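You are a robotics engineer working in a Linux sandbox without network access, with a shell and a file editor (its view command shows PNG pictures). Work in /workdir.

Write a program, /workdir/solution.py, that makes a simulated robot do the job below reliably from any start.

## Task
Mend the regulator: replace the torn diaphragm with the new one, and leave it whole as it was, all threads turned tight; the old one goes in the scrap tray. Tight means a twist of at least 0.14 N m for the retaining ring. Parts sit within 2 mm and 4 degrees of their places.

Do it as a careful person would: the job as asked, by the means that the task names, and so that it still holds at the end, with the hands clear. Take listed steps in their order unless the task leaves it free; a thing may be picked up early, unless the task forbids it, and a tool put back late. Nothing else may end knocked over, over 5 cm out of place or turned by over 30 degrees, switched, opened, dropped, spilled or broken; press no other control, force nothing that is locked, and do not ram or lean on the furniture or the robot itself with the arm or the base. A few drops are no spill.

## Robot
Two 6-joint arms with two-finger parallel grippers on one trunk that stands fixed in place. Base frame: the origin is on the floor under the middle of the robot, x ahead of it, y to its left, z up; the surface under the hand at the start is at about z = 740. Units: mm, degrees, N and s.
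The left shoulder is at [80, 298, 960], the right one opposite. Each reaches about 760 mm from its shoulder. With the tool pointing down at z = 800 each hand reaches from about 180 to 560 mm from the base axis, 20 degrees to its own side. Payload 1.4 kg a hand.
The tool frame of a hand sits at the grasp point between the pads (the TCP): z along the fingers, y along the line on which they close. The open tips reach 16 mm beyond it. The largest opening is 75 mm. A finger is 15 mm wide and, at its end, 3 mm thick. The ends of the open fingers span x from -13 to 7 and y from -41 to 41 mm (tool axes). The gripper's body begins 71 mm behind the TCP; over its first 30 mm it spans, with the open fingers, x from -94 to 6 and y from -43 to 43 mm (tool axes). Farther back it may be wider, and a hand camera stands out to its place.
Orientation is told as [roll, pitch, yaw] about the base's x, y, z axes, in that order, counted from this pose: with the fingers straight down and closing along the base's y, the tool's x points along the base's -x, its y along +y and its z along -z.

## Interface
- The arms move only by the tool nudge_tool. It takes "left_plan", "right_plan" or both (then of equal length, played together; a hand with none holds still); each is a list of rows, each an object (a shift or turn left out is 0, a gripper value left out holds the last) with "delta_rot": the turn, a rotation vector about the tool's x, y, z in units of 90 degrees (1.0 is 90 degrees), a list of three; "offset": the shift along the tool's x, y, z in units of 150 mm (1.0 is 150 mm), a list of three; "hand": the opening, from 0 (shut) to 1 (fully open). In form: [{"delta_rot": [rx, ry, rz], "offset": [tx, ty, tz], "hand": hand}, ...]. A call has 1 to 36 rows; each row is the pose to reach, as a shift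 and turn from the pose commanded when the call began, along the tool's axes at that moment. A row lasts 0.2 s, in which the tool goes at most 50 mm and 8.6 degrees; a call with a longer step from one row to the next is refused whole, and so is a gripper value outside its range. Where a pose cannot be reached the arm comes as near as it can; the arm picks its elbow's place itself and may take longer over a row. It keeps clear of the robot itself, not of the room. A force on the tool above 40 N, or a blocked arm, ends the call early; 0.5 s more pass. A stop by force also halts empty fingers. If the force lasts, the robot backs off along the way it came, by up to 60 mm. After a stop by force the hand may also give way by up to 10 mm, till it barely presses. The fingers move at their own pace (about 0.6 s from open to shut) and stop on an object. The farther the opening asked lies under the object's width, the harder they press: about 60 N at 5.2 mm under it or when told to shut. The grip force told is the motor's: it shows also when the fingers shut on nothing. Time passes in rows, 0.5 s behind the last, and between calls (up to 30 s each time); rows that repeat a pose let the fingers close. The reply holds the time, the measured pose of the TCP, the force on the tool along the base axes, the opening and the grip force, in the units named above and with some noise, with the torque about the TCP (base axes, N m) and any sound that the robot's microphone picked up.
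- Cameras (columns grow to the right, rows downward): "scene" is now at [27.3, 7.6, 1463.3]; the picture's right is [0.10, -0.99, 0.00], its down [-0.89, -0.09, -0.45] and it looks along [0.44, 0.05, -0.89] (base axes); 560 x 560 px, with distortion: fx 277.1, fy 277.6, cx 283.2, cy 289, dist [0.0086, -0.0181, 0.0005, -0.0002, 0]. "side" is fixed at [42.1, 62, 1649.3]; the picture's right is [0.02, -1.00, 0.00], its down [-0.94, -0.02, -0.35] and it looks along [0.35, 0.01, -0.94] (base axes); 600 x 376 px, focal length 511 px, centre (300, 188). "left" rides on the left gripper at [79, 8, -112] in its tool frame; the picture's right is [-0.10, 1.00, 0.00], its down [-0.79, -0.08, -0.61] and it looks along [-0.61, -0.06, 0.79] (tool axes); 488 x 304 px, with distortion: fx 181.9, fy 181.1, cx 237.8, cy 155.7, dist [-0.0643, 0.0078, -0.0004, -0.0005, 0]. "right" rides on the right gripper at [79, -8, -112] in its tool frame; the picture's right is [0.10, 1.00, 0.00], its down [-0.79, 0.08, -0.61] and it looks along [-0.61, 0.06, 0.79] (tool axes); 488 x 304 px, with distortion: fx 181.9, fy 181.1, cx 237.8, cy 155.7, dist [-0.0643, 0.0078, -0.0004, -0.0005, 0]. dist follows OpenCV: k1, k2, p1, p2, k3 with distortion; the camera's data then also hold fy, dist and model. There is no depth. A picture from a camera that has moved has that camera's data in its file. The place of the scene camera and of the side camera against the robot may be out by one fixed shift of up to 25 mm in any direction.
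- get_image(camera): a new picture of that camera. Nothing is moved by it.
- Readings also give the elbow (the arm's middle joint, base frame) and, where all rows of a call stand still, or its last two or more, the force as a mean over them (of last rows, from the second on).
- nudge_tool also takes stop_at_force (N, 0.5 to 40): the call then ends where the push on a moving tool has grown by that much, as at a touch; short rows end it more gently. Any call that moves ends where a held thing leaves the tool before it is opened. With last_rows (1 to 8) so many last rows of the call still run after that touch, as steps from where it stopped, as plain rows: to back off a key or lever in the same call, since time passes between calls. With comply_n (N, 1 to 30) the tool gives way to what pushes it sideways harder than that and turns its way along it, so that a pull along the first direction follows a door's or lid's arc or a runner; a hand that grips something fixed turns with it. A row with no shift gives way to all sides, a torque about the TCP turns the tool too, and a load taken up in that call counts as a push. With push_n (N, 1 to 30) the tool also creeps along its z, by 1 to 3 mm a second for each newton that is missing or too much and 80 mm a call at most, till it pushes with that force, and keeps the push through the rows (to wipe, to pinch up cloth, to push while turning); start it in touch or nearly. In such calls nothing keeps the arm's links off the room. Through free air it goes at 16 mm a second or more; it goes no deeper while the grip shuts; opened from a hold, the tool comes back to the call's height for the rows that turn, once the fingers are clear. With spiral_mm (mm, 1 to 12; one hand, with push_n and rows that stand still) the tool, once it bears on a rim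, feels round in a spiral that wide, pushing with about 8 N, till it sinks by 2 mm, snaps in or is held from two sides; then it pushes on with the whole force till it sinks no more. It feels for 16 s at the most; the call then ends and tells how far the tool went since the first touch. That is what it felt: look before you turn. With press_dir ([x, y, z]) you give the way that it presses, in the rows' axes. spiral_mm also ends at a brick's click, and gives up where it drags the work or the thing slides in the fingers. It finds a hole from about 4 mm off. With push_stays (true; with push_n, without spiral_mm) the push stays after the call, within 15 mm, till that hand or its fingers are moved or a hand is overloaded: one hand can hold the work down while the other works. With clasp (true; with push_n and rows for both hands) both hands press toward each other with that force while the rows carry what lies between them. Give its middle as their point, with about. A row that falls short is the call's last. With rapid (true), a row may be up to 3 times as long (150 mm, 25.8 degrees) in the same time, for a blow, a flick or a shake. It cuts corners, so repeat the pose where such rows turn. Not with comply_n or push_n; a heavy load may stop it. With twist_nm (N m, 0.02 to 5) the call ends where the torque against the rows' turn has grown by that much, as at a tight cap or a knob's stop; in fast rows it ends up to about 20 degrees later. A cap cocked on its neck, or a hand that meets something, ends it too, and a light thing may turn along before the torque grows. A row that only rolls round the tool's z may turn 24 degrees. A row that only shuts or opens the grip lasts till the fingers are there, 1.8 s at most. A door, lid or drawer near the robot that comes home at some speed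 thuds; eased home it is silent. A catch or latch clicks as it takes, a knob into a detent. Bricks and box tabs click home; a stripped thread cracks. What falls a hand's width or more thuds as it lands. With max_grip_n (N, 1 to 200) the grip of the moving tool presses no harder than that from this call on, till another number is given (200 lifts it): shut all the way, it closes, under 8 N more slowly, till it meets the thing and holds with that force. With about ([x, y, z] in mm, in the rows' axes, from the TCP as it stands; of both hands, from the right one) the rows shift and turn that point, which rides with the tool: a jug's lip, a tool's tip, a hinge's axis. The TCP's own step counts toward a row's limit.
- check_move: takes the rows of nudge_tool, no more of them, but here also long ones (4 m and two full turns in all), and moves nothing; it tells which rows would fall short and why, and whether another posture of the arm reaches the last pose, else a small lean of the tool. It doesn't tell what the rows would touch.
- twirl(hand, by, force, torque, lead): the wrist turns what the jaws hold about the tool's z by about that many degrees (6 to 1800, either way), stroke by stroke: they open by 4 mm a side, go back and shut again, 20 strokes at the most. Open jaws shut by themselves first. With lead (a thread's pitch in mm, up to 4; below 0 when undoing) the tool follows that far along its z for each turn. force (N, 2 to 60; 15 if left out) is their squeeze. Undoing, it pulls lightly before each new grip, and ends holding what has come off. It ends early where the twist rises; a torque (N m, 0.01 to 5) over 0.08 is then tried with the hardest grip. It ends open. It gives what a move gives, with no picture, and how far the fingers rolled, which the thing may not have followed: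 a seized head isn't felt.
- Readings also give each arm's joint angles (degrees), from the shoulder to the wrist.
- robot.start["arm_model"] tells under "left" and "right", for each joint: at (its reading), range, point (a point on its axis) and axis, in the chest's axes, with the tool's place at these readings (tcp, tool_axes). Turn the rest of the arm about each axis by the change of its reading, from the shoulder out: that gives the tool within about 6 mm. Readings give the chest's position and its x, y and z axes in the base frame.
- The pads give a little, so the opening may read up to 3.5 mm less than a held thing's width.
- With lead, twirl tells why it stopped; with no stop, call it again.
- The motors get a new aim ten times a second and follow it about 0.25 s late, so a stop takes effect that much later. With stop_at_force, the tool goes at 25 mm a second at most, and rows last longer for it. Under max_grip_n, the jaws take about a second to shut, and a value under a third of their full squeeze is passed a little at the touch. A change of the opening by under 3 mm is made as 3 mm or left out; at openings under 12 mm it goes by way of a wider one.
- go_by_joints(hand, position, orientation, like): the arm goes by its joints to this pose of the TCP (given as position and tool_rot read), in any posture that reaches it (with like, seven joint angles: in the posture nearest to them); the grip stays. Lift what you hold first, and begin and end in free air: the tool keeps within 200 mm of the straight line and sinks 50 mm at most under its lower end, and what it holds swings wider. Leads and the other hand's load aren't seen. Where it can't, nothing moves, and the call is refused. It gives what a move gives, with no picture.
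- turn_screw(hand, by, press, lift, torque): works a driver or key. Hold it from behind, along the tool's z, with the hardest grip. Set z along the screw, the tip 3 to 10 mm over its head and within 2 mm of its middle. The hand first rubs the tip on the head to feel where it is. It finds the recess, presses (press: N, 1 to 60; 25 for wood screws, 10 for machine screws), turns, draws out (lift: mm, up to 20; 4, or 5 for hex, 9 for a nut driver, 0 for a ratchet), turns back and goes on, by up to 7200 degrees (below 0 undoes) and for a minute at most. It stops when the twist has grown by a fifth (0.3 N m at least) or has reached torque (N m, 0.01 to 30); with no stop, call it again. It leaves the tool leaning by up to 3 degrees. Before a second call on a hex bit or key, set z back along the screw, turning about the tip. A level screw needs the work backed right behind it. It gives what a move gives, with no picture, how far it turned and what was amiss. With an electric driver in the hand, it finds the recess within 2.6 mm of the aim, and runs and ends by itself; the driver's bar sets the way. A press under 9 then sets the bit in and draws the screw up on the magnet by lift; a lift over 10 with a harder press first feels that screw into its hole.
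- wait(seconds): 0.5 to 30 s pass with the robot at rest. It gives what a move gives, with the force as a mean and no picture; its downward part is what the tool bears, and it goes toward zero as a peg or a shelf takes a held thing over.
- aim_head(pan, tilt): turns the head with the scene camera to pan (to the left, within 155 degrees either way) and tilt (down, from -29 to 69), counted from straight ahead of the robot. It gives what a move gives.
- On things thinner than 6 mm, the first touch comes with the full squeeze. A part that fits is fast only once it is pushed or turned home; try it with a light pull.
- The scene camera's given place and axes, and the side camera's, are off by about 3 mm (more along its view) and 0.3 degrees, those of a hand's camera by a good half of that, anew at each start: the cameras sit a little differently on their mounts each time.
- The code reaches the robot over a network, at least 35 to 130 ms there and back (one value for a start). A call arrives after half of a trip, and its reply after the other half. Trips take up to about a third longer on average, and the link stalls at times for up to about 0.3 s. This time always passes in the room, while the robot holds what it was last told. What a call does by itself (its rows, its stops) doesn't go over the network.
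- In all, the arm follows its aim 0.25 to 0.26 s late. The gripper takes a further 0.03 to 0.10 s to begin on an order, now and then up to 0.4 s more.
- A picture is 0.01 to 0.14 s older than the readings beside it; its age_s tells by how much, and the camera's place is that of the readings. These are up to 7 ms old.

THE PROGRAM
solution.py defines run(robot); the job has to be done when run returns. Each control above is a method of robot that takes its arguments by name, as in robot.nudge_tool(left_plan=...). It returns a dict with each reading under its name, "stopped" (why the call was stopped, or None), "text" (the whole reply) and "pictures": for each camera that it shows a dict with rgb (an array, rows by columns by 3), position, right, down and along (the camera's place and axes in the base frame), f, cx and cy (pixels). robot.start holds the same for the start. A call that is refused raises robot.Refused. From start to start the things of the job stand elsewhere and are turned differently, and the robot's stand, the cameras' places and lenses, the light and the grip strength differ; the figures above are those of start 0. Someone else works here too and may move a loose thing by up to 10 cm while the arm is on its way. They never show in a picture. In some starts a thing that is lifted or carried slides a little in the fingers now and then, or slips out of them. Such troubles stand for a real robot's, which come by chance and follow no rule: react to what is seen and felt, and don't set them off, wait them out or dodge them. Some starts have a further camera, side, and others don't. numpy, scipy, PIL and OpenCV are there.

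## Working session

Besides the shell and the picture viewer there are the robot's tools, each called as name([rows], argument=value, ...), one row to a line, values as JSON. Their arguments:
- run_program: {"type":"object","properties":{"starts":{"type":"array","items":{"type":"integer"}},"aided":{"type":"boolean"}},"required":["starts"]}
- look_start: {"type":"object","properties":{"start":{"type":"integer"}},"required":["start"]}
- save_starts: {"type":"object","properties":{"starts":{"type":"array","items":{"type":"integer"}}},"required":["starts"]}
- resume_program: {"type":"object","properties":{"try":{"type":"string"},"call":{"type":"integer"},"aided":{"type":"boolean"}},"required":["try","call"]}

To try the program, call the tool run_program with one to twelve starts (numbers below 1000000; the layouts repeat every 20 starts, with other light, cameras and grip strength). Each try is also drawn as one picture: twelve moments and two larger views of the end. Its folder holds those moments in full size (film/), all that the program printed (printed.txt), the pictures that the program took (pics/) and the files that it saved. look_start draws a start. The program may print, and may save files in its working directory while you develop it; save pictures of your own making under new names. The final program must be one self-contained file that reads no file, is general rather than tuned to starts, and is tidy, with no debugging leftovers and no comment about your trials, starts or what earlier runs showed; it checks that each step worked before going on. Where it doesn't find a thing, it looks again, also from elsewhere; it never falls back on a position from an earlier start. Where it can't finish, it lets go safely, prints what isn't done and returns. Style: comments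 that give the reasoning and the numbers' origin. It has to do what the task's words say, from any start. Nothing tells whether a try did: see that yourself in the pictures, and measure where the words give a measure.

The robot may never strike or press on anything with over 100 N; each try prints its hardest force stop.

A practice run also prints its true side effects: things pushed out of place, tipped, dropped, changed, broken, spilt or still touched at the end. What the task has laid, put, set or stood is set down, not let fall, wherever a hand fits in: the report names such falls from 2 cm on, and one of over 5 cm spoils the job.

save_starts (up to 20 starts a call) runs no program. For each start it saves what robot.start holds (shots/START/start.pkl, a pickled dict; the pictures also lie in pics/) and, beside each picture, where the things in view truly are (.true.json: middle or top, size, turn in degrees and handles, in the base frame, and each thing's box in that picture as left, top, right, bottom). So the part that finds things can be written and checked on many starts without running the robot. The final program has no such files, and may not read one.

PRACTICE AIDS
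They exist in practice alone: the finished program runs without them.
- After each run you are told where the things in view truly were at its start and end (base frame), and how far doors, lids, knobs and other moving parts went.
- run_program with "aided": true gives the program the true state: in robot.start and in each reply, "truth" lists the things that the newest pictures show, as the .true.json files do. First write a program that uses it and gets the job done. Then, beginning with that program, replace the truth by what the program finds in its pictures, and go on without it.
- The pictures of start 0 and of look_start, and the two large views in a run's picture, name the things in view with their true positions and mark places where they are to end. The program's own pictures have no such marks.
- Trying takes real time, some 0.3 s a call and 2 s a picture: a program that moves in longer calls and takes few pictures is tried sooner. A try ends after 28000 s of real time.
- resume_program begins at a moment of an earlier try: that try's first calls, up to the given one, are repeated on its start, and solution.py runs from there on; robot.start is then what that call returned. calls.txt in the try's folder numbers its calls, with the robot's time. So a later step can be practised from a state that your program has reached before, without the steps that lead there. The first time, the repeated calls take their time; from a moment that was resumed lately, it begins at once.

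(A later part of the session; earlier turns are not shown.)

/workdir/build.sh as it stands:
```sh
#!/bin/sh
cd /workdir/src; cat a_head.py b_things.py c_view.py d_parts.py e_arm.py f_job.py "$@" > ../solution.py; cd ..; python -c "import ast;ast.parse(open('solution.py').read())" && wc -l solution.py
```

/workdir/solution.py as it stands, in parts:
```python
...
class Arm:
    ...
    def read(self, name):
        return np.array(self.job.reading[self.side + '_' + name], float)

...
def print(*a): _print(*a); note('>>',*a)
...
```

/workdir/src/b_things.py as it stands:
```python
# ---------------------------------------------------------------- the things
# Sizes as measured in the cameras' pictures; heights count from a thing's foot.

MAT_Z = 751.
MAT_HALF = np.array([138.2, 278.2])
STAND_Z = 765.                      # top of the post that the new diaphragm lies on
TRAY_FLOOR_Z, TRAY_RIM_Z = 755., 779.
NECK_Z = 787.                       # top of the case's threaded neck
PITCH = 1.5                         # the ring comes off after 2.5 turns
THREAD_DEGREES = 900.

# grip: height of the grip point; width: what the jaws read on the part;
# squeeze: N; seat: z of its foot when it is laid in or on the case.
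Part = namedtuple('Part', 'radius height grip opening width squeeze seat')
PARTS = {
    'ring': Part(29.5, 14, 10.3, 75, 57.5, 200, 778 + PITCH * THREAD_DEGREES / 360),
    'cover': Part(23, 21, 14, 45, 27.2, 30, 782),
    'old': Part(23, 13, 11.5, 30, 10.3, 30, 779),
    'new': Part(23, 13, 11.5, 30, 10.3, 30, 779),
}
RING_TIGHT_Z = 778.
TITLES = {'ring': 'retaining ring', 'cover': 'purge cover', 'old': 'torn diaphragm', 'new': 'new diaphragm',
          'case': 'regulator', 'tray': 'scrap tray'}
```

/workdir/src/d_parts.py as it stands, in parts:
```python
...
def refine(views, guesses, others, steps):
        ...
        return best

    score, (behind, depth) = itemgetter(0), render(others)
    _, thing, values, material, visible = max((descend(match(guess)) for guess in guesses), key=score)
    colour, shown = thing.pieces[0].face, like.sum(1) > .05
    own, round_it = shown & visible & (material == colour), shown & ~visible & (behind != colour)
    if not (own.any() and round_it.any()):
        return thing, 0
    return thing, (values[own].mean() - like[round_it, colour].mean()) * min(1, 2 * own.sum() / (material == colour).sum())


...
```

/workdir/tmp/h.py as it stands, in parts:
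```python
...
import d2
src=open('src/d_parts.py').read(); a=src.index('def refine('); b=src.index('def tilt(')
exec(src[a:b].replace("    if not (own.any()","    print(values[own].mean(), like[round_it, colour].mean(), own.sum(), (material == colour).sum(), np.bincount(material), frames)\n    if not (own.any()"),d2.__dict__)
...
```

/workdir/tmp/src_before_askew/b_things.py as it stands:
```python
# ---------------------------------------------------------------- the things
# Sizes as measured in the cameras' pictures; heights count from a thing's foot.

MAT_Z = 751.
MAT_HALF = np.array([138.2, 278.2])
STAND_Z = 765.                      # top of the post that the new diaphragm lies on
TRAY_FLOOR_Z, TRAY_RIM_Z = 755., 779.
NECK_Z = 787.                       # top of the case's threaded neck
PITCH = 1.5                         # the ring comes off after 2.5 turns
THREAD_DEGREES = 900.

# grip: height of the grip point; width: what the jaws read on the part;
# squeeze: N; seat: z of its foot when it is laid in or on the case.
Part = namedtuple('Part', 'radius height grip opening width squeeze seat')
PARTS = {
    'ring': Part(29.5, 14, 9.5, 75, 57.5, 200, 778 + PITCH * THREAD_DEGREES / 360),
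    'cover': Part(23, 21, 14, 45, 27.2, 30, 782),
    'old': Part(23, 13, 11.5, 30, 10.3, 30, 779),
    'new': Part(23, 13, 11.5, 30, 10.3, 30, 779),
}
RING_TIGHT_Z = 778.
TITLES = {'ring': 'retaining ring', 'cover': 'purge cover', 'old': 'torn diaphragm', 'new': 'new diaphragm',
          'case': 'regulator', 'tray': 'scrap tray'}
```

```bash
cd /workdir; cat src/f_job.py
```

```text
# ---------------------------------------------------------------------- the job

LEANS = (13, 20, 26, 32)        # 13 degrees sets the fingertips' corner down; more reaches farther
RUN_PUSH = 10.                  # N that keep the case still while the ring runs free
FIRM_PUSH = 27.                 # the mat then holds about 0.26 N m; from 30 N on the pads slide down the ring
TIGHT = .2                      # the 0.14 N m asked, and a margin for the wrist's friction
CLEAR_Z = 835.                  # the fingers then clear any part, also one lying on the case
TIP = 8.                        # degrees: puts a part's low edge 3 mm under its middle


class Job:
    def __init__(self, robot):
        self.robot, self.reading = robot, robot.start
        self.arms = [Arm(self, 'left'), Arm(self, 'right')]
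        self.arm = None                 # the one at work; the other is parked
        self.bench = None
        self.held = None                # the part that is being carried
        self.hang = np.zeros(3)         # its foot from the grip point, in the tool's axes
        self.first_hang = None          # the same when it was taken
        self.origin = None              # its foot and the tool's axes where it was taken
        self.lean = None                # the tool's lean at which it is level
        self.crooked = False            # whether it has slid or tipped in the fingers since

    def call(self, name, **arguments):
        self.reading = getattr(self.robot, name)(**arguments)
        return self.reading['stopped']

    def picture(self, camera):
        return View(self.robot.get_image(camera=camera)['pictures'][camera])

    # Looking.

    def survey(self):
        """Find the mat and the things on it with the head camera; the hand cameras refine that later."""
        for arm in self.arms:
            arm.park()
        for pan, tilt in ((0, 62), (12, 54), (-12, 68)):
            self.call('aim_head', pan=pan, tilt=tilt)
            view = self.picture('scene')
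            mat = find_mat(view)
            if mat:
                bench, view.like = Bench(mat), likeness(view, mat)
                if all(bench.observe(view, name, 290) for name in ('case', 'tray', 'new')):
                    self.bench, bench.stand = bench, bench.place('new')
                    return
        raise Trouble('the regulator, the new diaphragm and the tray are not all to be seen')

    def in_hand(self):
        """The carried part, as a list of things that hide others."""
        point, R = self.arm.at()
        return [Thing(SHAPES[self.held], point + R @ self.hang, np.eye(3))] if self.held else []

    def look(self):
        """A picture from the hand; it also tells how the carried part sits in the fingers."""
        view = self.arm.look()
        for thing in self.in_hand():
            point, R = self.arm.at()
            sight = (thing.foot - view.t) / np.linalg.norm(thing.foot - view.t)
            shifts = np.c_[[R[:, 1], np.cross(sight, R[:, 1])], np.zeros((2, 3))]
            behind = self.bench.near(point)
            thing, contrast = refine([view], [thing], behind, shifts)
            # Flat pads let a round part tip only about the line on which they close.
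            tipped = refine([view], [thing], behind, np.r_[shifts, [np.r_[0, 0, 0, 3 * R[:, 1]]]])[0]
            if contrast > SEEN:
                self.hang = R.T @ (thing.foot - point)
            self.crooked = contrast < SEEN or tilt(tipped) > 14 or np.linalg.norm(self.hang - self.first_hang) > 5
        return view

    def find(self, name):
        """Look for a thing.  True if it shows from here, False if only from farther off."""
        if self.bench.observe(self.look(), name, 110, self.in_hand()):
            return True
        point, R = self.arm.aimed()
        self.go(level(point, max(point[2], 865)), R)
        if self.bench.observe(self.look(), name, 200, self.in_hand()):
            return False
        if not self.held:
            self.arm.park()
        view = self.picture('scene')
        align(view, self.bench.mat)
        view.like = likeness(view, self.bench.mat)
        if self.bench.observe(view, name, 400, self.in_hand()):
            return False
        raise Trouble('the %s is nowhere to be seen' % TITLES[name])

    def hover(self, name, above, attitude):
        """Bring the grip point, or the carried part's foot, this far over a thing's foot, wherever that is now."""
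        sure = True
        for _ in range(8):
            aim = self.bench.place(name)
            R = attitude(aim)
            point = aim + above * UP - R @ self.hang
            self.travel(point if sure else level(point, max(point[2], CLEAR_Z)), R)
            seen = self.find(name)
            moved = np.linalg.norm(aim - self.bench.place(name)) if seen else np.inf
            if sure and moved < 4:
                if name == 'case' or name in self.bench.stack:
                    self.bench.home = self.bench.home or self.bench.things['case']
                return R
            sure = moved < 15
        raise Trouble('the %s does not stay in one place' % TITLES[name])

    # Choosing a hand and its attitude.

    def use_hand(self, *points):
        """The hand at work if it reaches these points easily, else the one that is nearer."""
        reach = {arm: max(apart(point, arm.points[0]) for point in points) for arm in self.arms}
        arm = self.arm if self.arm and reach[self.arm] < 490 else min(self.arms, key=reach.get)
        if arm is not self.arm or not arm.calibrated:
            if self.arm and self.arm is not arm:
                self.arm.park()
            self.arm = arm
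            if not arm.calibrated:
                arm.calibrate(self.bench.place('case'))
            self.travel(level(points[0], 850), self.attitude(points[0], self.lean_for(*points)))

    def yaw_for(self, point, lean, wish=0):
        """The yaw that the wrist can take there, nearest to a wished turn from straight."""
        bearing = self.arm.bearing(point)
        for turn in sorted(range(-90, 91, 15), key=lambda turn: abs(turn - wish)):
            if all(self.arm.can_reach(level(point, z), bearing + turn, lean) for z in (point[2] + 10, CLEAR_Z)):
                return bearing + turn
        return None

    def lean_for(self, *points):
        """A carried part has to stay level, so one lean serves for a whole carry."""
        for lean in LEANS:
            if all(self.yaw_for(point, lean) is not None for point in points):
                return lean
        raise Trouble('the work is out of reach')

    def attitude(self, point, lean=None, wish=0):
        yaw = self.yaw_for(point, lean or self.lean, wish)
        if yaw is None:
            raise Trouble('the work is out of reach')
        return down(yaw, lean or self.lean)

    def taking_attitude(self, name, point):
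        """As straight as may be, with the open fingers clear of what lies beside a part on the mat."""
        def crowding(turn):
            side = heading(self.arm.bearing(point) + turn + 90) * (PARTS[name].opening / 2 + 12)
            return max(0, 10 - self.bench.room(point + [side, -side], but=name).min()) + abs(turn) / 100

        on_mat = self.bench.lies_on(name) == 'mat'
        return self.attitude(point, wish=min(range(-90, 91, 15), key=crowding) if on_mat else 0)

    def swing_for(self):
        """The lean and half stroke with which the wrist can go round the ring."""
        ring = self.bench.place('ring')
        for lean, swing in ((13, 88), (13, 66), (20, 66), (26, 55), (32, 44), (32, 30)):
            if all(self.arm.can_reach(level(ring, z), self.arm.bearing(ring) + turn, lean)
                   for turn in (-swing, 0, swing) for z in (785, 825)):
                return lean, swing
        raise Trouble('the ring is out of reach')

    def travel(self, point, R):
        """Up if need be, across, and down."""
        start, R0 = self.arm.aimed()
        clear = self.bench.top() + 5 + (-(R @ self.hang)[2] if self.held else 8)
        if apart(start, point) > 12:
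            if start[2] < clear - 1:
                self.go(level(start, clear), R0, step=10)
            if point[2] < clear - 1:
                self.go(level(point, clear), R)
        self.go(point, R)

    def go(self, point, R, **options):
        self.arm.move(point, R, **options)
        if self.held and not self.grips():
            raise Slipped('the %s has left the fingers' % TITLES[self.held])

    def grips(self):
        return abs(self.arm.read('width') - PARTS[self.held].width) < 5

    # Taking and putting.

    def approach(self, name):
        """Bring the open fingers over a part; returns the tool's axes for taking it."""
        part, bench = PARTS[name], self.bench
        self.arm.jaws(part.opening)
        if bench.lies_on(name) != 'askew':
            for height in (32, 16):
                R = self.hover(name, part.grip + height, lambda point: self.taking_attitude(name, point))
        if bench.lies_on(name) != 'askew':
            return R
        foot, views = bench.place(name), []
        for wish in (-30, 30):
            self.travel(level(foot, CLEAR_Z), self.attitude(foot, wish=wish))
            views.append(self.look())
        if not bench.triangulate(views, name):
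            raise Trouble('the %s lies so that it cannot be taken' % TITLES[name])
        # Closing along the line that it is tipped about, both pads meet it at one height.
        x, y, _ = bench.things[name].R[:, 2]
        R = self.attitude(foot, wish=wrap(2 * (np.degrees(np.arctan2(y, x)) - self.arm.bearing(foot))) / 2)
        self.travel(level(bench.place(name), CLEAR_Z), R)
        self.look()
        return R

    def grasp(self, name, R):
        """Come down on the part and shut the fingers on it."""
        part, bench = PARTS[name], self.bench
        axis = UP if name in bench.stack else bench.things[name].R[:, 2]
        # The fingertip's corner is 3 mm beyond and 6 mm beside the grip point: 4.3 mm down at 13 degrees.
        lean = np.arccos(-R[2, 2])
        self.arm.settle(bench.place(name) + part.grip * axis + UP * (3 * np.cos(lean) + 6 * np.sin(lean) - 4.3), R, 8)
        if abs(self.arm.jaws(0, part.squeeze) - part.width) > 2.5:
            raise Trouble('the fingers get no proper hold of the %s' % TITLES[name])

    def release(self, opening, rise):
        self.arm.relax()
        if self.held:
            self.bench.loosen(self.held, self.in_hand()[0].foot)
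        self.held, self.hang = None, np.zeros(3)
        self.arm.jaws(opening)
        point, R = self.arm.aimed()
        self.go(point + rise * UP, R, step=8)

    def lift(self, name):
        """Raise the part that the fingers have shut on."""
        bench = self.bench
        (point, R), foot, case, home = self.arm.at(), bench.place(name), bench.place('case'), bench.home
        threaded = name == 'ring' and name in bench.stack
        rise = 36 if threaded else 25 if bench.lies_on(name) == 'askew' else 12
        self.held, self.crooked, self.origin = name, False, (foot, R)
        self.hang = self.first_hang = R.T @ (foot - point) * [1, 0, 1]      # the jaws centre it
        bench.loosen(name, foot)
        self.go(point + rise * UP, R, step=4)
        # A case that has risen with the ring is seen 15 mm or more farther off, though the arm sags under it.
        if threaded and not (bench.observe(self.arm.look(), 'case', 12, self.in_hand())
                             and apart(case, bench.place('case')) < 8):
            self.go(point, R, push=2, step=3)
            self.release(75, 24)
            bench.join(name)
            bench.home = home
            raise Trouble('the retaining ring is still on its thread')

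    def set_down(self, foot, R):
        self.go(foot - R @ self.hang + 6 * UP, R, step=8)
        self.go(foot - R @ self.hang, R, push=3, step=3)    # the push finds the surface within 6 mm
        self.release(PARTS[self.held].opening, 32)

    def lay_aside(self):
        """Set the carried part on the mat: near the case, within easy reach, with room for the open fingers."""
        bench, case = self.bench, self.bench.place('case')
        spots = bench.mat.points(np.stack(np.meshgrid(*[np.arange(45 - half, half - 44, 5) for half in MAT_HALF]), -1))
        spots = spots.reshape(-1, 3)
        cost = (apart(spots, case) + 3 * np.maximum(0, abs(apart(spots, self.arm.points[0]) - 380) - 70)
                + 3 * np.maximum(0, 320 - spots[:, 0]))
        room = bench.room(spots, but=self.held)
        for least in (.9, .9, .85, .8, .75):
            spot = spots[np.argmin(cost + 10 * np.maximum(0, 62 - room))]
            if self.yaw_for(spot, self.lean) is not None:
                R = self.attitude(spot)
                self.travel(level(spot, bench.top() + 5) - R @ self.hang, R)
                if bareness(self.look(), spot, self.in_hand()) > least:
                    return self.set_down(spot, R)
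            room = np.minimum(room, apart(spots, spot))
        foot, R = self.origin
        self.travel(foot - R @ self.hang + 20 * UP, R)
        self.set_down(foot, R)
        raise Trouble('there is no free place on the mat')

    def slide_in(self, yaw):
        """Put the carried part in or on the neck, whose play of half a millimetre is finer than the aim.

        Tipped, its low edge passes the rim some millimetres off.  Sliding then takes that
        edge to the neck's wall, which centres the part, and levelling it brings the rest home.
        """
        name, arm, centre = self.held, self.arm, self.bench.place('case')
        tip = TIP if self.lean < 25 and arm.can_reach(level(centre, 795), yaw, self.lean + TIP) else -TIP
        # More lean lowers the edge toward the robot.  The ring's edge passes outside the neck.
        way = heading(yaw) * np.sign(tip) * (1 if name == 'ring' else -1)

        def pose(along, z, tip):
            R = down(yaw, self.lean + tip)
            return level(centre + along * way, z) - R @ self.hang, R

        # Centred and level at first, so that the cover's hole passes over the diaphragm's boss.
        arm.settle(*pose(0, NECK_Z + 8, 0), 8)
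        self.go(*pose(0, NECK_Z + 2, 0), step=3)
        self.go(*pose(-4, NECK_Z + 2, 0), step=2)
        self.go(*pose(-4, NECK_Z, tip), push=1, turn_step=2)
        self.go(*pose(4.5, NECK_Z, tip), push=1, step=1.5)
        self.go(*pose(3, NECK_Z - 3, 0), push=1, turn_step=2)
        self.go(*pose(2, PARTS[name].seat, 0), push=3, step=1, hold=2)

    def seat(self):
        """Slide the carried part in, and let go only when it is felt or seen to be down."""
        name, arm, bench = self.held, self.arm, self.bench
        for _ in range(3):
            for above in (20, 5):
                R = self.hover('case', bench.top() + above - MAT_Z, self.attitude)
            if self.crooked:
                raise Trouble('the %s has shifted in the fingers' % TITLES[name])
            self.slide_in(yaw_of(R))
            # Caught on the rim it stays 3 to 9 mm higher.
            foot = self.in_hand()[0].foot
            if foot[2] < PARTS[name].seat + 2 or bench.sits_home(arm.look(), name, foot):
                return self.release(PARTS[name].opening, 32)
            self.go(level(foot, bench.top() + 5) - R @ self.hang, R, step=4)
        raise Trouble('the %s does not go in' % TITLES[name])

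    def check(self, name):
        """See where a part has come to lie."""
        bench = self.bench
        if not self.find(name):
            self.use_hand(bench.place(name))
            self.hover(name, CLEAR_Z - bench.place(name)[2], lambda point: self.attitude(point, self.lean_for(point)))
        if bench.lies_on(name) == 'askew' and bench.sits_home(self.look(), name, bench.place(name)):
            bench.join(name)

    def carry(self, name, goal):
        """Bring a part to the mat, the tray or the case, and see that it got there."""
        bench = self.bench
        if bench.lies_on(name) in (None, 'askew'):
            self.check(name)
        if bench.lies_on(name) == 'askew' and goal == 'case':
            self.carry(name, 'mat')         # that sets it level again
        if bench.lies_on(name) == goal:
            return
        places = [bench.place(name)] + ([bench.place(goal)] if goal != 'mat' else [])
        self.use_hand(*places)
        self.lean = self.lean_for(*places)
        self.grasp(name, self.approach(name))
        self.lift(name)
        if goal == 'case':
            self.seat()
        elif goal == 'tray':
            R = self.hover('tray', bench.top() + 5 - MAT_Z, self.attitude)
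            self.set_down(level(bench.place('tray'), TRAY_FLOOR_Z), R)
        else:
            self.lay_aside()
        self.check(name)
        if bench.lies_on(name) != goal:
            raise Trouble('the %s does not lie as it should' % TITLES[name])

    def recover(self):
        """After trouble: set down what is still carried, open the hand and lift it clear."""
        if self.held and self.grips():
            self.lay_aside()
        elif self.arm:
            if self.held:
                self.bench.loosen(self.held, level(self.arm.at()[0], MAT_Z))
                self.held = None
            opening = np.clip(self.arm.read('width') + 20, 30, 75)
            self.release(opening, max(0, 830 - self.arm.at()[0][2]))

    # The ring.

    def grasp_ring(self, turn):
        """Take the ring with the wrist wound back; returns its yaw, and how much of the turn it can make."""
        self.use_hand(self.bench.place('case'))
        self.lean, swing = self.swing_for()
        turn /= max(1, np.ceil(abs(turn) / (2 * swing)))        # a long turn is made in equal strokes
        start = self.arm.bearing(self.bench.place('case')) - turn / 2
        self.arm.jaws(PARTS['ring'].opening)
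        self.grasp('ring', self.hover('ring', PARTS['ring'].grip + 24, lambda point: down(start, self.lean)))
        return start, turn

    def release_ring(self):
        self.release(75, 24)
        if not self.find('case'):
            self.hover('case', 65, lambda point: self.attitude(point, self.lean_for(point)))

    def stroke(self, turn, push, until=None):
        """Turn the ring, pressing the case onto the mat, in steps until the twist is reached if one is given.

        Returns how far the hand turned and whether the twist was reached; the fingers stay shut.
        """
        start, turn = self.grasp_ring(turn)
        (point, R), twists = self.arm.at(), [0]
        self.go(point, down(start, self.lean), push=push)
        steps = int(abs(turn) // 11) if until else 1
        for share in np.arange(1, steps + 1) / steps:
            self.go(point, down(start + turn * share, self.lean), push=push, hold=3 if until else 0, turn_step=11)
            twists.append(-np.sign(turn) * self.arm.read('wrist_torque')[2])
            # A twist that stays a little lower is that of the case sliding on the mat.
            reached = bool(until) and (min(twists[-2:]) >= until or min(twists[-4:]) >= .85 * until)
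            if reached:
                break
        return wrap(yaw_of(self.arm.at()[1]) - yaw_of(R), turn / 2), reached

    def end_stroke(self, turned):
        """Let go; returns the share of the stroke that only dragged the case round."""
        case_yaw = self.bench.case_yaw()
        self.release_ring()
        dragged = wrap(self.bench.case_yaw() - case_yaw, turned / 2)
        self.bench.undone += turned - dragged
        return dragged / turned

    def take_ring_off(self):
        bench = self.bench
        if bench.lies_on('ring') in (None, 'askew'):
            self.check('ring')
        if 'ring' in bench.stack and bench.undone > THREAD_DEGREES - 90:
            # Once back on the neck, it catches there until it has been turned in a little.
            bench.undone = min(bench.undone, THREAD_DEGREES)
            self.end_stroke(self.stroke(-45, RUN_PUSH)[0])
        while 'ring' in bench.stack:
            # A short stroke while it is tight, since a ring that sticks only drags the case round.
            turn, push = (60, FIRM_PUSH) if bench.undone < 30 else (THREAD_DEGREES + 70 - bench.undone, RUN_PUSH)
            turned = self.stroke(turn, push)[0]
            if bench.undone + turned > THREAD_DEGREES + 50:
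                self.arm.relax()        # lifted in the same grip, it cannot settle on the thread again
                self.lift('ring')
                self.lay_aside()
            elif self.end_stroke(turned) > .5:
                raise Trouble('the case turns with the retaining ring')
        self.carry('ring', 'mat')

    def put_ring_on(self):
        bench, free = self.bench, True
        self.carry('ring', 'case')
        for _ in range(25):
            if free and bench.undone > 110:
                free = self.end_stroke(self.stroke(60 - bench.undone, RUN_PUSH)[0]) < .3
                continue
            # Once it bears, the twist grows by about 0.01 N m a degree until the case slides on the mat.
            turned, tight = self.stroke(-176, FIRM_PUSH, until=TIGHT)
            self.end_stroke(turned)
            if tight and bench.undone < 270:
                return
            if tight:
                self.take_ring_off()
                raise Trouble('the retaining ring has jammed before the end of its thread')
        raise Trouble('the retaining ring does not get tight')

    def square_up(self):
        """Set the regulator back as it stood.  It is lifted for that, so nothing twists the ring."""
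        bench = self.bench
        for corrections in range(5):
            home = bench.home or bench.things['case']
            turn = wrap(yaw_of(home.R) - bench.case_yaw())
            if abs(turn) < 3 + 2 * corrections and apart(home.foot, bench.place('case')) < 1.5 + corrections:
                return
            start, turn = self.grasp_ring(turn)
            point, R = self.arm.at()[0], down(start + turn, self.lean)
            goal = point + bench.home.foot - bench.place('case')
            self.go(point + 5 * UP, down(start, self.lean), step=3)
            self.arm.settle(goal + 5 * UP, R, 5)
            self.go(goal, R, push=2, step=3)
            self.release_ring()
        raise Trouble('the regulator does not stand as it did')

    def steps(self):
        return [('find the work', self.survey),
                ('take the retaining ring off', self.take_ring_off),
                ('lift the purge cover out', lambda: self.carry('cover', 'mat')),
                ('put the torn diaphragm in the scrap tray', lambda: self.carry('old', 'tray')),
                ('put the new diaphragm in', lambda: self.carry('new', 'case')),
                ('put the purge cover back', lambda: self.carry('cover', 'case')),
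                ('screw the retaining ring on tight', self.put_ring_on),
                ('set the regulator straight', self.square_up),
                ('take the hands away', lambda: self.arm.park())]

    def attempt(self, step, tries):
        """Tells whether the step got done."""
        for count in range(tries):
            try:
                if count:
                    self.recover()
                step()
                return True
            except (Trouble, self.robot.Refused) as trouble:
                print('Trouble: %s.' % trouble)
        return False


def run(robot):
    job = Job(robot)
    steps = job.steps()
    for number, (title, step) in enumerate(steps):
        if not job.attempt(step, 7):
            if job.attempt(job.recover, 2) and job.arm:
                job.attempt(job.arm.park, 1)
            print('Not done: %s.' % '; '.join(title for title, _ in steps[number:]))
            return
    print('The regulator is mended and tight, and the torn diaphragm lies in the scrap tray.')
```

```bash
cd /workdir; python - <<'E'
p='src/d_parts.py'
s=open(p).read()
a="    return thing, (values[own].mean() - like[round_it, colour].mean()) * min(1, 2 * own.sum() / (material == colour).sum())\n"
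b="    contrast = values[own].mean() - like[round_it, colour].mean()\n    return thing, contrast * min(1, 2 * own.sum() / (material == colour).sum())\n"
assert a in s
open(p,'w').write(s.replace(a,b))
E
./build.sh; python -m pyflakes solution.py 2>&1 | head; grep -n "truth\|open(\|pickle\|start [0-9]\|trial" solution.py; awk 'length>120' solution.py; python - <<'E'
import re,ast
s=open('/workdir/solution.py').read()
t=ast.parse(s)
names=set()
for n in ast.walk(t):
    if isinstance(n,(ast.FunctionDef,ast.ClassDef)): names.add(n.name)
for n in t.body:
    if isinstance(n,ast.Assign):
        for x in ast.walk(n.targets[0]):
            if isinstance(x,ast.Name): names.add(x.id)
for n in sorted(names):
    if len(re.findall(r'\b'+n+r'\b',s))<2: print('unused',n)
E
md5sum solution.py; ls runs | tail -5
```

```text
1291 solution.py
python3.13: No module named pyflakes
unused TRAY_RIM_Z
unused run
035072bbe909c939ec4466ca345b7882  solution.py
037_start95
037_start96
037_start97
037_start98
037_start99
```

```bash
cd /workdir; sed -i 's/^TRAY_FLOOR_Z, TRAY_RIM_Z = 755., 779.$/TRAY_FLOOR_Z = 755./' src/a_head.py src/b_things.py; grep -n TRAY_ src/[a-f]_*.py; ./build.sh; python -c "import solution"; md5sum solution.py; cp solution.py cand_038.py
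```

```text
src/b_things.py:7:TRAY_FLOOR_Z = 755.
src/d_parts.py:229:        in_tray = apart(toward(view, foot, TRAY_FLOOR_Z), self.place('tray')) < 45
src/d_parts.py:230:        return {**found, **({TRAY_FLOOR_Z: 'tray'} if in_tray else {MAT_Z: 'mat'})}
src/f_job.py:330:            self.set_down(level(bench.place('tray'), TRAY_FLOOR_Z), R)
1291 solution.py
7dcf7e53e4ff26d6033667fc2c86de45  solution.py
```

run_program(starts=[106,107,108,109,110,111,112,113,114,115,116,117])

```text
start 106: the program ran to its end; ended at 521 s after 431 calls; force stops 0; side effects: none; picture: runs/038_start106/film.png
truly, at the start (base frame, mm): new diaphragm middle [325.0, 105.0, 771.0], turned 90.0 degrees; purge cover middle [380.0, -30.0, 792.0], turned -90.0 degrees; retaining ring middle [380.0, -30.0, 785.0], turned -90.0 degrees; scrap top [410.0, -225.0, 755.0], turned -90.0 degrees; scrap tray middle [410.0, -225.0, 765.0], turned -90.0 degrees; regulator case middle [363.0, -32.0, 769.0], turned -90.0 degrees; regulator job board middle [355.0, -30.0, 752.0], turned -90.0 degrees; regulator leaflet middle [641.0, -131.0, 873.0], turned -86.0 degrees; blue hose middle [502.0, -455.0, 744.0]; blue hose plug middle [607.0, -423.0, 747.0], turned -90.0 degrees; blue hose plug middle [607.0, -487.0, 747.0], turned -90.0 degrees
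truly, at the end (base frame, mm): new diaphragm middle [380.0, -32.0, 785.0], turned 60.0 degrees; purge cover middle [380.0, -32.0, 792.0], turned -96.0 degrees; retaining ring middle [380.0, -32.0, 785.0], turned -87.0 degrees; torn diaphragm middle [412.0, -229.0, 761.0], turned -104.0 degrees; scrap top [410.0, -225.0, 755.0], turned -90.0 degrees; scrap tray middle [410.0, -225.0, 765.0], turned -90.0 degrees; blue hose middle [502.0, -455.0, 744.0]; red hose middle [502.0, -573.0, 744.0]; blue hose plug middle [607.0, -423.0, 747.0], turned -90.0 degrees; blue hose plug middle [607.0, -487.0, 747.0], turned -90.0 degrees; regulator case middle [363.0, -34.0, 769.0], turned -94.0 degrees; red hose plug middle [607.0, -541.0, 747.0], turned -90.0 degrees; regulator job board middle [355.0, -30.0, 752.0], turned -90.0 degrees; regulator leaflet middle [641.0, -131.0, 873.0], turned -86.0 degrees
The regulator is mended and tight, and the torn diaphragm lies in the scrap tray.

start 107: the program ran to its end; ended at 420 s after 358 calls; force stops 0; side effects: none; picture: runs/038_start107/film.png
truly, at the start (base frame, mm): new diaphragm middle [275.0, 105.0, 771.0], turned 90.0 degrees; purge cover middle [330.0, -30.0, 792.0], turned -90.0 degrees; retaining ring middle [330.0, -30.0, 785.0], turned -90.0 degrees; scrap top [360.0, -225.0, 755.0], turned -90.0 degrees; scrap tray middle [360.0, -225.0, 765.0], turned -90.0 degrees; regulator case middle [313.0, -32.0, 769.0], turned -90.0 degrees; regulator job board middle [305.0, -30.0, 752.0], turned -90.0 degrees; regulator leaflet middle [621.0, -66.0, 873.0], turned -84.0 degrees; blue hose middle [452.0, -455.0, 744.0]; blue hose plug middle [557.0, -423.0, 747.0], turned -90.0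 degrees; blue hose plug middle [557.0, -487.0, 747.0], turned -90.0 degrees; red hose middle [452.0, -573.0, 744.0]
truly, at the end (base frame, mm): new diaphragm middle [330.0, -31.0, 785.0], turned 65.0 degrees; purge cover middle [330.0, -31.0, 792.0], turned -87.0 degrees; retaining ring middle [330.0, -30.0, 785.0], turned -79.0 degrees; torn diaphragm middle [364.0, -230.0, 761.0], turned -115.0 degrees; scrap top [360.0, -225.0, 755.0], turned -90.0 degrees; scrap tray middle [360.0, -225.0, 765.0], turned -90.0 degrees; blue hose middle [452.0, -455.0, 744.0]; red hose middle [452.0, -573.0, 744.0]; blue hose plug middle [557.0, -423.0, 747.0], turned -90.0 degrees; blue hose plug middle [557.0, -487.0, 747.0], turned -90.0 degrees; red hose plug middle [557.0, -541.0, 747.0], turned -90.0 degrees; regulator case middle [313.0, -32.0, 769.0], turned -93.0 degrees; regulator job board middle [305.0, -30.0, 752.0], turned -90.0 degrees; red hose plug middle [557.0, -605.0, 747.0], turned -90.0 degrees; green hose plug middle [557.0, -659.0, 747.0], turned -90.0 degrees
The regulator is mended and tight, and the torn diaphragm lies in the scrap tray.

start 108: the program ran to its end; ended at 425 s after 353 calls; force stops 0; side effects: none; picture: runs/038_start108/film.png
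truly, at the start (base frame, mm): new diaphragm middle [325.0, 255.0, 771.0], turned 90.0 degrees; purge cover middle [380.0, 120.0, 792.0], turned -90.0 degrees; retaining ring middle [380.0, 120.0, 785.0], turned -90.0 degrees; scrap top [410.0, -75.0, 755.0], turned -90.0 degrees; regulator case middle [363.0, 118.0, 769.0], turned -90.0 degrees; scrap tray middle [410.0, -75.0, 765.0], turned -90.0 degrees; regulator job board middle [355.0, 120.0, 752.0], turned -90.0 degrees; regulator leaflet middle [623.0, 91.0, 873.0], turned -92.0 degrees; blue hose middle [502.0, -305.0, 744.0]
truly, at the end (base frame, mm): new diaphragm middle [379.0, 118.0, 785.0], turned 60.0 degrees; purge cover middle [379.0, 118.0, 792.0], turned -91.0 degrees; retaining ring middle [379.0, 118.0, 785.0], turned -83.0 degrees; torn diaphragm middle [411.0, -73.0, 761.0], turned -102.0 degrees; scrap top [410.0, -75.0, 755.0], turned -90.0 degrees; red hose middle [502.0, -423.0, 744.0]; blue hose middle [502.0, -305.0, 744.0]; regulator case middle [362.0, 116.0, 769.0], turned -93.0 degrees; regulator job board middle [355.0, 120.0, 752.0], turned -90.0 degrees; red hose plug middle [608.0, -391.0, 747.0], turned -90.0 degrees; blue hose plug middle [608.0, -337.0, 747.0], turned -90.0 degrees; scrap tray middle [410.0, -75.0, 765.0], turned -90.0 degrees; red hose plug middle [608.0, -455.0, 747.0], turned -90.0 degrees; blue hose plug middle [608.0, -273.0, 747.0], turned -90.0 degrees; green hose plug middle [608.0, -509.0, 747.0], turned -90.0 degrees
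The regulator is mended and tight, and the torn diaphragm lies in the scrap tray.

start 109: the program ran to its end; ended at 441 s after 480 calls; force stops 0; side effects: ss case was pushed out of place; picture: runs/038_start109/film.png
truly, at the start (base frame, mm): new diaphragm middle [425.0, 205.0, 771.0], turned 90.0 degrees; purge cover middle [480.0, 70.0, 792.0], turned -90.0 degrees; retaining ring middle [480.0, 70.0, 785.0], turned -90.0 degrees; scrap top [510.0, -125.0, 755.0], turned -90.0 degrees; scrap tray middle [510.0, -125.0, 765.0], turned -90.0 degrees; regulator case middle [463.0, 68.0, 769.0], turned -90.0 degrees; regulator job board middle [455.0, 70.0, 752.0], turned -90.0 degrees; regulator leaflet middle [720.0, 112.0, 873.0], turned -88.0 degrees; blue hose middle [602.0, -355.0, 744.0]
truly, at the end (base frame, mm): new diaphragm middle [373.0, 135.0, 785.0], turned 80.0 degrees; purge cover middle [373.0, 136.0, 792.0], turned -80.0 degrees; retaining ring middle [373.0, 135.0, 789.0], turned 98.0 degrees; torn diaphragm middle [514.0, -124.0, 761.0], turned -106.0 degrees; scrap top [510.0, -125.0, 755.0], turned -90.0 degrees; regulator case middle [356.0, 130.0, 769.0], turned -81.0 degrees; blue hose middle [602.0, -355.0, 744.0]; red hose middle [602.0, -473.0, 744.0]; scrap tray middle [510.0, -125.0, 765.0], turned -90.0 degrees; regulator job board middle [455.0, 70.0, 752.0], turned -90.0 degrees
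Trouble: the work is out of reach.
Trouble: there is no free place on the mat.
Trouble: the retaining ring does not stay in one place.
Trouble: the retaining ring does not stay in one place.
Trouble: the retaining ring does not stay in one place.
Trouble: the retaining ring does not stay in one place.
Trouble: the retaining ring does not stay in one place.
Not done: screw the retaining ring on tight; set the regulator straight; take the hands away.

start 110: the program ran to its end; ended at 456 s after 365 calls; force stops 0; side effects: none; picture: runs/038_start110/film.png
truly, at the start (base frame, mm): new diaphragm middle [325.0, 105.0, 771.0], turned 90.0 degrees; purge cover middle [380.0, -30.0, 792.0], turned -90.0 degrees; retaining ring middle [380.0, -30.0, 785.0], turned -90.0 degrees; scrap top [410.0, -225.0, 755.0], turned -90.0 degrees; regulator case middle [363.0, -32.0, 769.0], turned -90.0 degrees; regulator job board middle [355.0, -30.0, 752.0], turned -90.0 degrees; scrap tray middle [410.0, -225.0, 765.0], turned -90.0 degrees; regulator leaflet middle [611.0, -89.0, 873.0], turned -91.0 degrees; blue hose middle [502.0, -455.0, 744.0]
truly, at the end (base frame, mm): new diaphragm middle [380.0, -32.0, 785.0], turned 65.0 degrees; purge cover middle [380.0, -32.0, 792.0], turned -91.0 degrees; retaining ring middle [380.0, -32.0, 785.0], turned -78.0 degrees; torn diaphragm middle [411.0, -227.0, 761.0], turned -110.0 degrees; scrap top [410.0, -225.0, 755.0], turned -90.0 degrees; scrap tray middle [410.0, -225.0, 765.0], turned -90.0 degrees; blue hose middle [502.0, -455.0, 744.0]; red hose middle [502.0, -573.0, 744.0]; blue hose plug middle [608.0, -423.0, 747.0], turned -90.0 degrees; regulator case middle [363.0, -34.0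, 769.0], turned -94.0 degrees; blue hose plug middle [608.0, -487.0, 747.0], turned -90.0 degrees; regulator job board middle [355.0, -30.0, 752.0], turned -90.0 degrees; regulator leaflet middle [611.0, -89.0, 873.0], turned -91.0 degrees
The regulator is mended and tight, and the torn diaphragm lies in the scrap tray.

start 111: the program ran to its end; ended at 473 s after 401 calls; force stops 0; side effects: none; picture: runs/038_start111/film.png
truly, at the start (base frame, mm): new diaphragm middle [425.0, 105.0, 771.0], turned 90.0 degrees; purge cover middle [480.0, -30.0, 792.0], turned -90.0 degrees; retaining ring middle [480.0, -30.0, 785.0], turned -90.0 degrees; scrap top [510.0, -225.0, 755.0], turned -90.0 degrees; scrap tray middle [510.0, -225.0, 765.0], turned -90.0 degrees; regulator case middle [463.0, -32.0, 769.0], turned -90.0 degrees; regulator job board middle [455.0, -30.0, 752.0], turned -90.0 degrees; blue hose middle [602.0, -455.0, 744.0]; regulator leaflet middle [733.0, -59.0, 873.0], turned -89.0 degrees
truly, at the end (base frame, mm): new diaphragm middle [483.0, -33.0, 785.0], turned 68.0 degrees; purge cover middle [483.0, -32.0, 792.0], turned -92.0 degrees; retaining ring middle [483.0, -32.0, 785.0], turned -82.0 degrees; torn diaphragm middle [515.0, -226.0, 761.0], turned -107.0 degrees; scrap top [510.0, -225.0, 755.0], turned -90.0 degrees; scrap tray middle [510.0, -225.0, 765.0], turned -90.0 degrees; blue hose middle [602.0, -455.0, 744.0]; red hose middle [602.0, -573.0, 744.0]; regulator case middle [466.0, -35.0, 769.0], turned -91.0 degrees; regulator job board middle [455.0, -30.0, 752.0], turned -90.0 degrees
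The regulator is mended and tight, and the torn diaphragm lies in the scrap tray.

start 112: the program ran to its end; ended at 418 s after 361 calls; force stops 0; side effects: none; picture: runs/038_start112/film.png
truly, at the start (base frame, mm): new diaphragm middle [275.0, 155.0, 771.0], turned 90.0 degrees; purge cover middle [330.0, 20.0, 792.0], turned -90.0 degrees; retaining ring middle [330.0, 20.0, 785.0], turned -90.0 degrees; scrap top [360.0, -175.0, 755.0], turned -90.0 degrees; scrap tray middle [360.0, -175.0, 765.0], turned -90.0 degrees; regulator case middle [313.0, 18.0, 769.0], turned -90.0 degrees; regulator job board middle [305.0, 20.0, 752.0], turned -90.0 degrees; regulator leaflet middle [600.0, 11.0, 873.0], turned -92.0 degrees; blue hose middle [452.0, -405.0, 744.0]; blue hose plug middle [557.0, -373.0, 747.0], turned -90.0 degrees
truly, at the end (base frame, mm): new diaphragm middle [330.0, 18.0, 785.0], turned 79.0 degrees; purge cover middle [330.0, 18.0, 792.0], turned -98.0 degrees; retaining ring middle [330.0, 18.0, 785.0], turned -88.0 degrees; torn diaphragm middle [364.0, -179.0, 761.0], turned -113.0 degrees; scrap top [360.0, -175.0, 755.0], turned -90.0 degrees; blue hose middle [452.0, -405.0, 744.0]; scrap tray middle [360.0, -175.0, 765.0], turned -90.0 degrees; red hose middle [452.0, -523.0, 744.0]; blue hose plug middle [557.0, -373.0, 747.0], turned -90.0 degrees; blue hose plug middle [557.0, -437.0, 747.0], turned -90.0 degrees; red hose plug middle [557.0, -491.0, 747.0], turned -90.0 degrees; red hose plug middle [557.0, -555.0, 747.0], turned -90.0 degrees; regulator case middle [313.0, 16.0, 769.0], turned -93.0 degrees; green hose plug middle [557.0, -609.0, 747.0], turned -90.0 degrees; regulator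 job board middle [305.0, 20.0, 752.0], turned -90.0 degrees
The regulator is mended and tight, and the torn diaphragm lies in the scrap tray.

start 113: the program ran to its end; ended at 436 s after 364 calls; force stops 0; side effects: none; picture: runs/038_start113/film.png
truly, at the start (base frame, mm): new diaphragm middle [375.0, 155.0, 771.0], turned 90.0 degrees; purge cover middle [430.0, 20.0, 792.0], turned -90.0 degrees; retaining ring middle [430.0, 20.0, 785.0], turned -90.0 degrees; scrap top [460.0, -175.0, 755.0], turned -90.0 degrees; regulator case middle [413.0, 18.0, 769.0], turned -90.0 degrees; scrap tray middle [460.0, -175.0, 765.0], turned -90.0 degrees; regulator job board middle [405.0, 20.0, 752.0], turned -90.0 degrees; regulator leaflet middle [670.0, 16.0, 873.0], turned -91.0 degrees; blue hose middle [552.0, -405.0, 744.0]
truly, at the end (base frame, mm): new diaphragm middle [428.0, 17.0, 785.0], turned 65.0 degrees; purge cover middle [428.0, 17.0, 792.0], turned -94.0 degrees; retaining ring middle [428.0, 17.0, 785.0], turned -90.0 degrees; torn diaphragm middle [464.0, -179.0, 761.0], turned -108.0 degrees; scrap top [460.0, -175.0, 755.0], turned -90.0 degrees; scrap tray middle [460.0, -175.0, 765.0], turned -90.0 degrees; blue hose middle [552.0, -405.0, 744.0]; red hose middle [552.0, -523.0, 744.0]; regulator case middle [411.0, 15.0, 769.0], turned -92.0 degrees; regulator job board middle [405.0, 20.0, 752.0], turned -90.0 degrees; blue hose plug middle [657.0, -373.0, 747.0], turned -90.0 degrees; blue hose plug middle [657.0, -437.0, 747.0], turned -90.0 degrees; red hose plug middle [657.0, -491.0, 747.0], turned -90.0 degrees
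The regulator is mended and tight, and the torn diaphragm lies in the scrap tray.

start 114: the program ran to its end; ended at 446 s after 374 calls; force stops 0; side effects: none; picture: runs/038_start114/film.png
truly, at the start (base frame, mm): new diaphragm middle [425.0, 155.0, 771.0], turned 90.0 degrees; purge cover middle [480.0, 20.0, 792.0], turned -90.0 degrees; retaining ring middle [480.0, 20.0, 785.0], turned -90.0 degrees; scrap top [510.0, -175.0, 755.0], turned -90.0 degrees; regulator case middle [463.0, 18.0, 769.0], turned -90.0 degrees; regulator job board middle [455.0, 20.0, 752.0], turned -90.0 degrees; scrap tray middle [510.0, -175.0, 765.0], turned -90.0 degrees; regulator leaflet middle [733.0, -26.0, 873.0], turned -91.0 degrees
truly, at the end (base frame, mm): new diaphragm middle [480.0, 18.0, 785.0], turned 56.0 degrees; purge cover middle [480.0, 19.0, 792.0], turned -96.0 degrees; retaining ring middle [480.0, 18.0, 785.0], turned -95.0 degrees; torn diaphragm middle [512.0, -178.0, 761.0], turned -98.0 degrees; scrap top [510.0, -175.0, 755.0], turned -90.0 degrees; scrap tray middle [510.0, -175.0, 765.0], turned -90.0 degrees; blue hose middle [602.0, -405.0, 744.0]; red hose middle [602.0, -523.0, 744.0]; regulator case middle [463.0, 16.0, 769.0], turned -92.0 degrees; regulator job board middle [455.0, 20.0, 752.0], turned -90.0 degrees
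The regulator is mended and tight, and the torn diaphragm lies in the scrap tray.

start 115: the program ran to its end; ended at 423 s after 353 calls; force stops 0; side effects: none; picture: runs/038_start115/film.png
truly, at the start (base frame, mm): new diaphragm middle [275.0, 155.0, 771.0], turned 90.0 degrees; purge cover middle [330.0, 20.0, 792.0], turned -90.0 degrees; retaining ring middle [330.0, 20.0, 785.0], turned -90.0 degrees; scrap top [360.0, -175.0, 755.0], turned -90.0 degrees; regulator case middle [313.0, 18.0, 769.0], turned -90.0 degrees; regulator job board middle [305.0, 20.0, 752.0], turned -90.0 degrees; scrap tray middle [360.0, -175.0, 765.0], turned -90.0 degrees; regulator leaflet middle [569.0, -4.0, 873.0], turned -87.0 degrees
truly, at the end (base frame, mm): new diaphragm middle [330.0, 18.0, 785.0], turned 84.0 degrees; purge cover middle [330.0, 19.0, 792.0], turned -90.0 degrees; retaining ring middle [330.0, 18.0, 785.0], turned -84.0 degrees; torn diaphragm middle [362.0, -182.0, 761.0], turned -111.0 degrees; scrap top [360.0, -175.0, 755.0], turned -90.0 degrees; blue hose middle [452.0, -405.0, 744.0]; scrap tray middle [360.0, -175.0, 765.0], turned -90.0 degrees; red hose middle [452.0, -523.0, 744.0]; blue hose plug middle [557.0, -373.0, 747.0], turned -90.0 degrees; blue hose plug middle [557.0, -437.0, 747.0], turned -90.0 degrees; red hose plug middle [557.0, -491.0, 747.0], turned -90.0 degrees; red hose plug middle [557.0, -555.0, 747.0], turned -90.0 degrees; regulator case middle [313.0, 16.0, 769.0], turned -91.0 degrees; green hose plug middle [557.0, -609.0, 747.0], turned -90.0 degrees; regulator job board middle [305.0, 20.0, 752.0], turned -90.0 degrees
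The regulator is mended and tight, and the torn diaphragm lies in the scrap tray.

start 116: the program ran to its end; ended at 427 s after 370 calls; force stops 0; side effects: none; picture: runs/038_start116/film.png
truly, at the start (base frame, mm): new diaphragm middle [275.0, 155.0, 771.0], turned 90.0 degrees; purge cover middle [330.0, 20.0, 792.0], turned -90.0 degrees; retaining ring middle [330.0, 20.0, 785.0], turned -90.0 degrees; scrap top [360.0, -175.0, 755.0], turned -90.0 degrees; regulator case middle [313.0, 18.0, 769.0], turned -90.0 degrees; regulator job board middle [305.0, 20.0, 752.0], turned -90.0 degrees; scrap tray middle [360.0, -175.0, 765.0], turned -90.0 degrees; regulator leaflet middle [610.0, -58.0, 873.0], turned -94.0 degrees
truly, at the end (base frame, mm): new diaphragm middle [330.0, 20.0, 785.0], turned 79.0 degrees; purge cover middle [330.0, 20.0, 792.0], turned -96.0 degrees; retaining ring middle [329.0, 20.0, 785.0], turned -87.0 degrees; torn diaphragm middle [361.0, -180.0, 761.0], turned -112.0 degrees; scrap top [360.0, -175.0, 755.0], turned -90.0 degrees; blue hose middle [452.0, -405.0, 744.0]; scrap tray middle [360.0, -175.0, 765.0], turned -90.0 degrees; red hose middle [452.0, -523.0, 744.0]; blue hose plug middle [558.0, -373.0, 747.0], turned -90.0 degrees; blue hose plug middle [558.0, -437.0, 747.0], turned -90.0 degrees; red hose plug middle [558.0, -491.0, 747.0], turned -90.0 degrees; red hose plug middle [558.0, -555.0, 747.0], turned -90.0 degrees; regulator case middle [312.0, 18.0, 769.0], turned -93.0 degrees; green hose plug middle [558.0, -609.0, 747.0], turned -90.0 degrees; regulator job board middle [305.0, 20.0, 752.0], turned -90.0 degrees; regulator leaflet middle [610.0, -58.0, 873.0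], turned -94.0 degrees
The regulator is mended and tight, and the torn diaphragm lies in the scrap tray.

start 117: the program ran to its end; ended at 415 s after 354 calls; force stops 0; side effects: none; picture: runs/038_start117/film.png
truly, at the start (base frame, mm): new diaphragm middle [275.0, 205.0, 771.0], turned 90.0 degrees; purge cover middle [330.0, 70.0, 792.0], turned -90.0 degrees; retaining ring middle [330.0, 70.0, 785.0], turned -90.0 degrees; scrap top [360.0, -125.0, 755.0], turned -90.0 degrees; regulator case middle [313.0, 68.0, 769.0], turned -90.0 degrees; scrap tray middle [360.0, -125.0, 765.0], turned -90.0 degrees; regulator job board middle [305.0, 70.0, 752.0], turned -90.0 degrees; regulator leaflet middle [617.0, 37.0, 873.0], turned -93.0 degrees; blue hose middle [452.0, -355.0, 744.0]
truly, at the end (base frame, mm): new diaphragm middle [330.0, 69.0, 785.0], turned 73.0 degrees; purge cover middle [330.0, 69.0, 792.0], turned -95.0 degrees; retaining ring middle [330.0, 70.0, 785.0], turned -89.0 degrees; torn diaphragm middle [361.0, -129.0, 761.0], turned -105.0 degrees; scrap top [360.0, -125.0, 755.0], turned -90.0 degrees; blue hose middle [452.0, -355.0, 744.0]; red hose middle [452.0, -473.0, 744.0]; scrap tray middle [360.0, -125.0, 765.0], turned -90.0 degrees; blue hose plug middle [558.0, -387.0, 747.0], turned -90.0 degrees; blue hose plug middle [558.0, -323.0, 747.0], turned -90.0 degrees; red hose plug middle [558.0, -441.0, 747.0], turned -90.0 degrees; regulator case middle [313.0, 68.0, 769.0], turned -92.0 degrees; red hose plug middle [558.0, -505.0, 747.0], turned -90.0 degrees; regulator job board middle [305.0, 70.0, 752.0], turned -90.0 degrees; green hose plug middle [558.0, -559.0, 747.0], turned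 -90.0 degrees
The regulator is mended and tight, and the torn diaphragm lies in the scrap tray.
```

View /workdir/runs/038_start109/film.png

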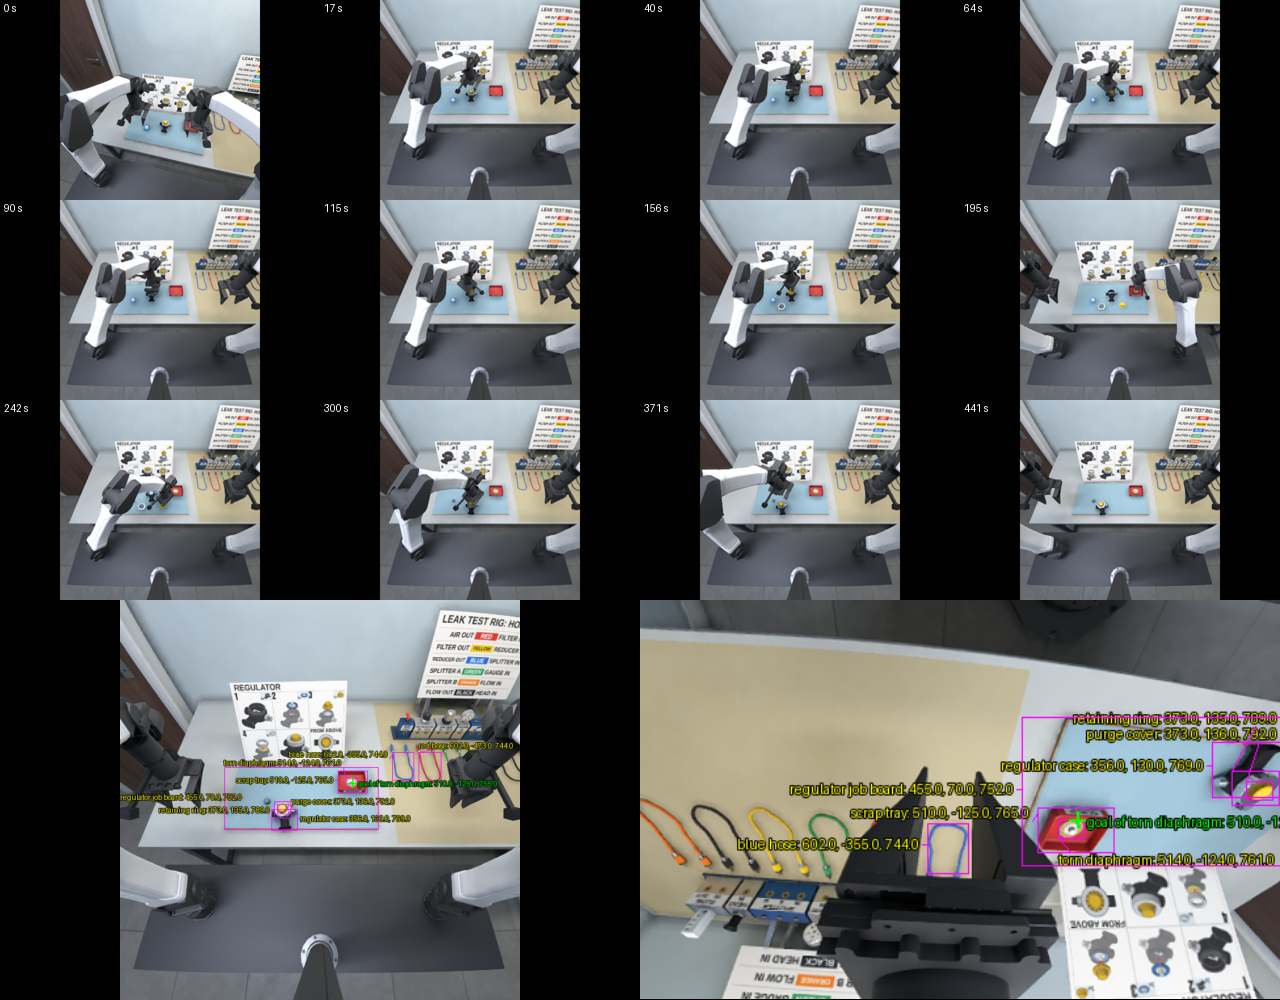

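```bash
cd /workdir/runs/038_start109; ls; ls pics | wc -l; cat printed.txt; sed -n 1,12p calls.txt | cut -c1-300; ls film
```

```text
calls.txt
film
film.png
pics
printed.txt
solution.py
310
Trouble: the work is out of reach.
Trouble: there is no free place on the mat.
Trouble: the retaining ring does not stay in one place.
Trouble: the retaining ring does not stay in one place.
Trouble: the retaining ring does not stay in one place.
Trouble: the retaining ring does not stay in one place.
Trouble: the retaining ring does not stay in one place.
Not done: screw the retaining ring on tight; set the regulator straight; take the hands away.
1 1.6 s nudge_tool
2 3.8 s nudge_tool
3 5.0 s aim_head
4 5.1 s get_image
5 9.2 s nudge_tool
6 9.2 s get_image
7 10.6 s nudge_tool
8 11.8 s nudge_tool
9 11.8 s get_image
10 13.7 s nudge_tool
11 13.9 s get_image
12 15.2 s nudge_tool
00_0s.png
01_17s.png
02_40s.png
03_64s.png
04_90s.png
05_115s.png
06_156s.png
07_195s.png
08_242s.png
09_300s.png
10_371s.png
11_441s.png
```

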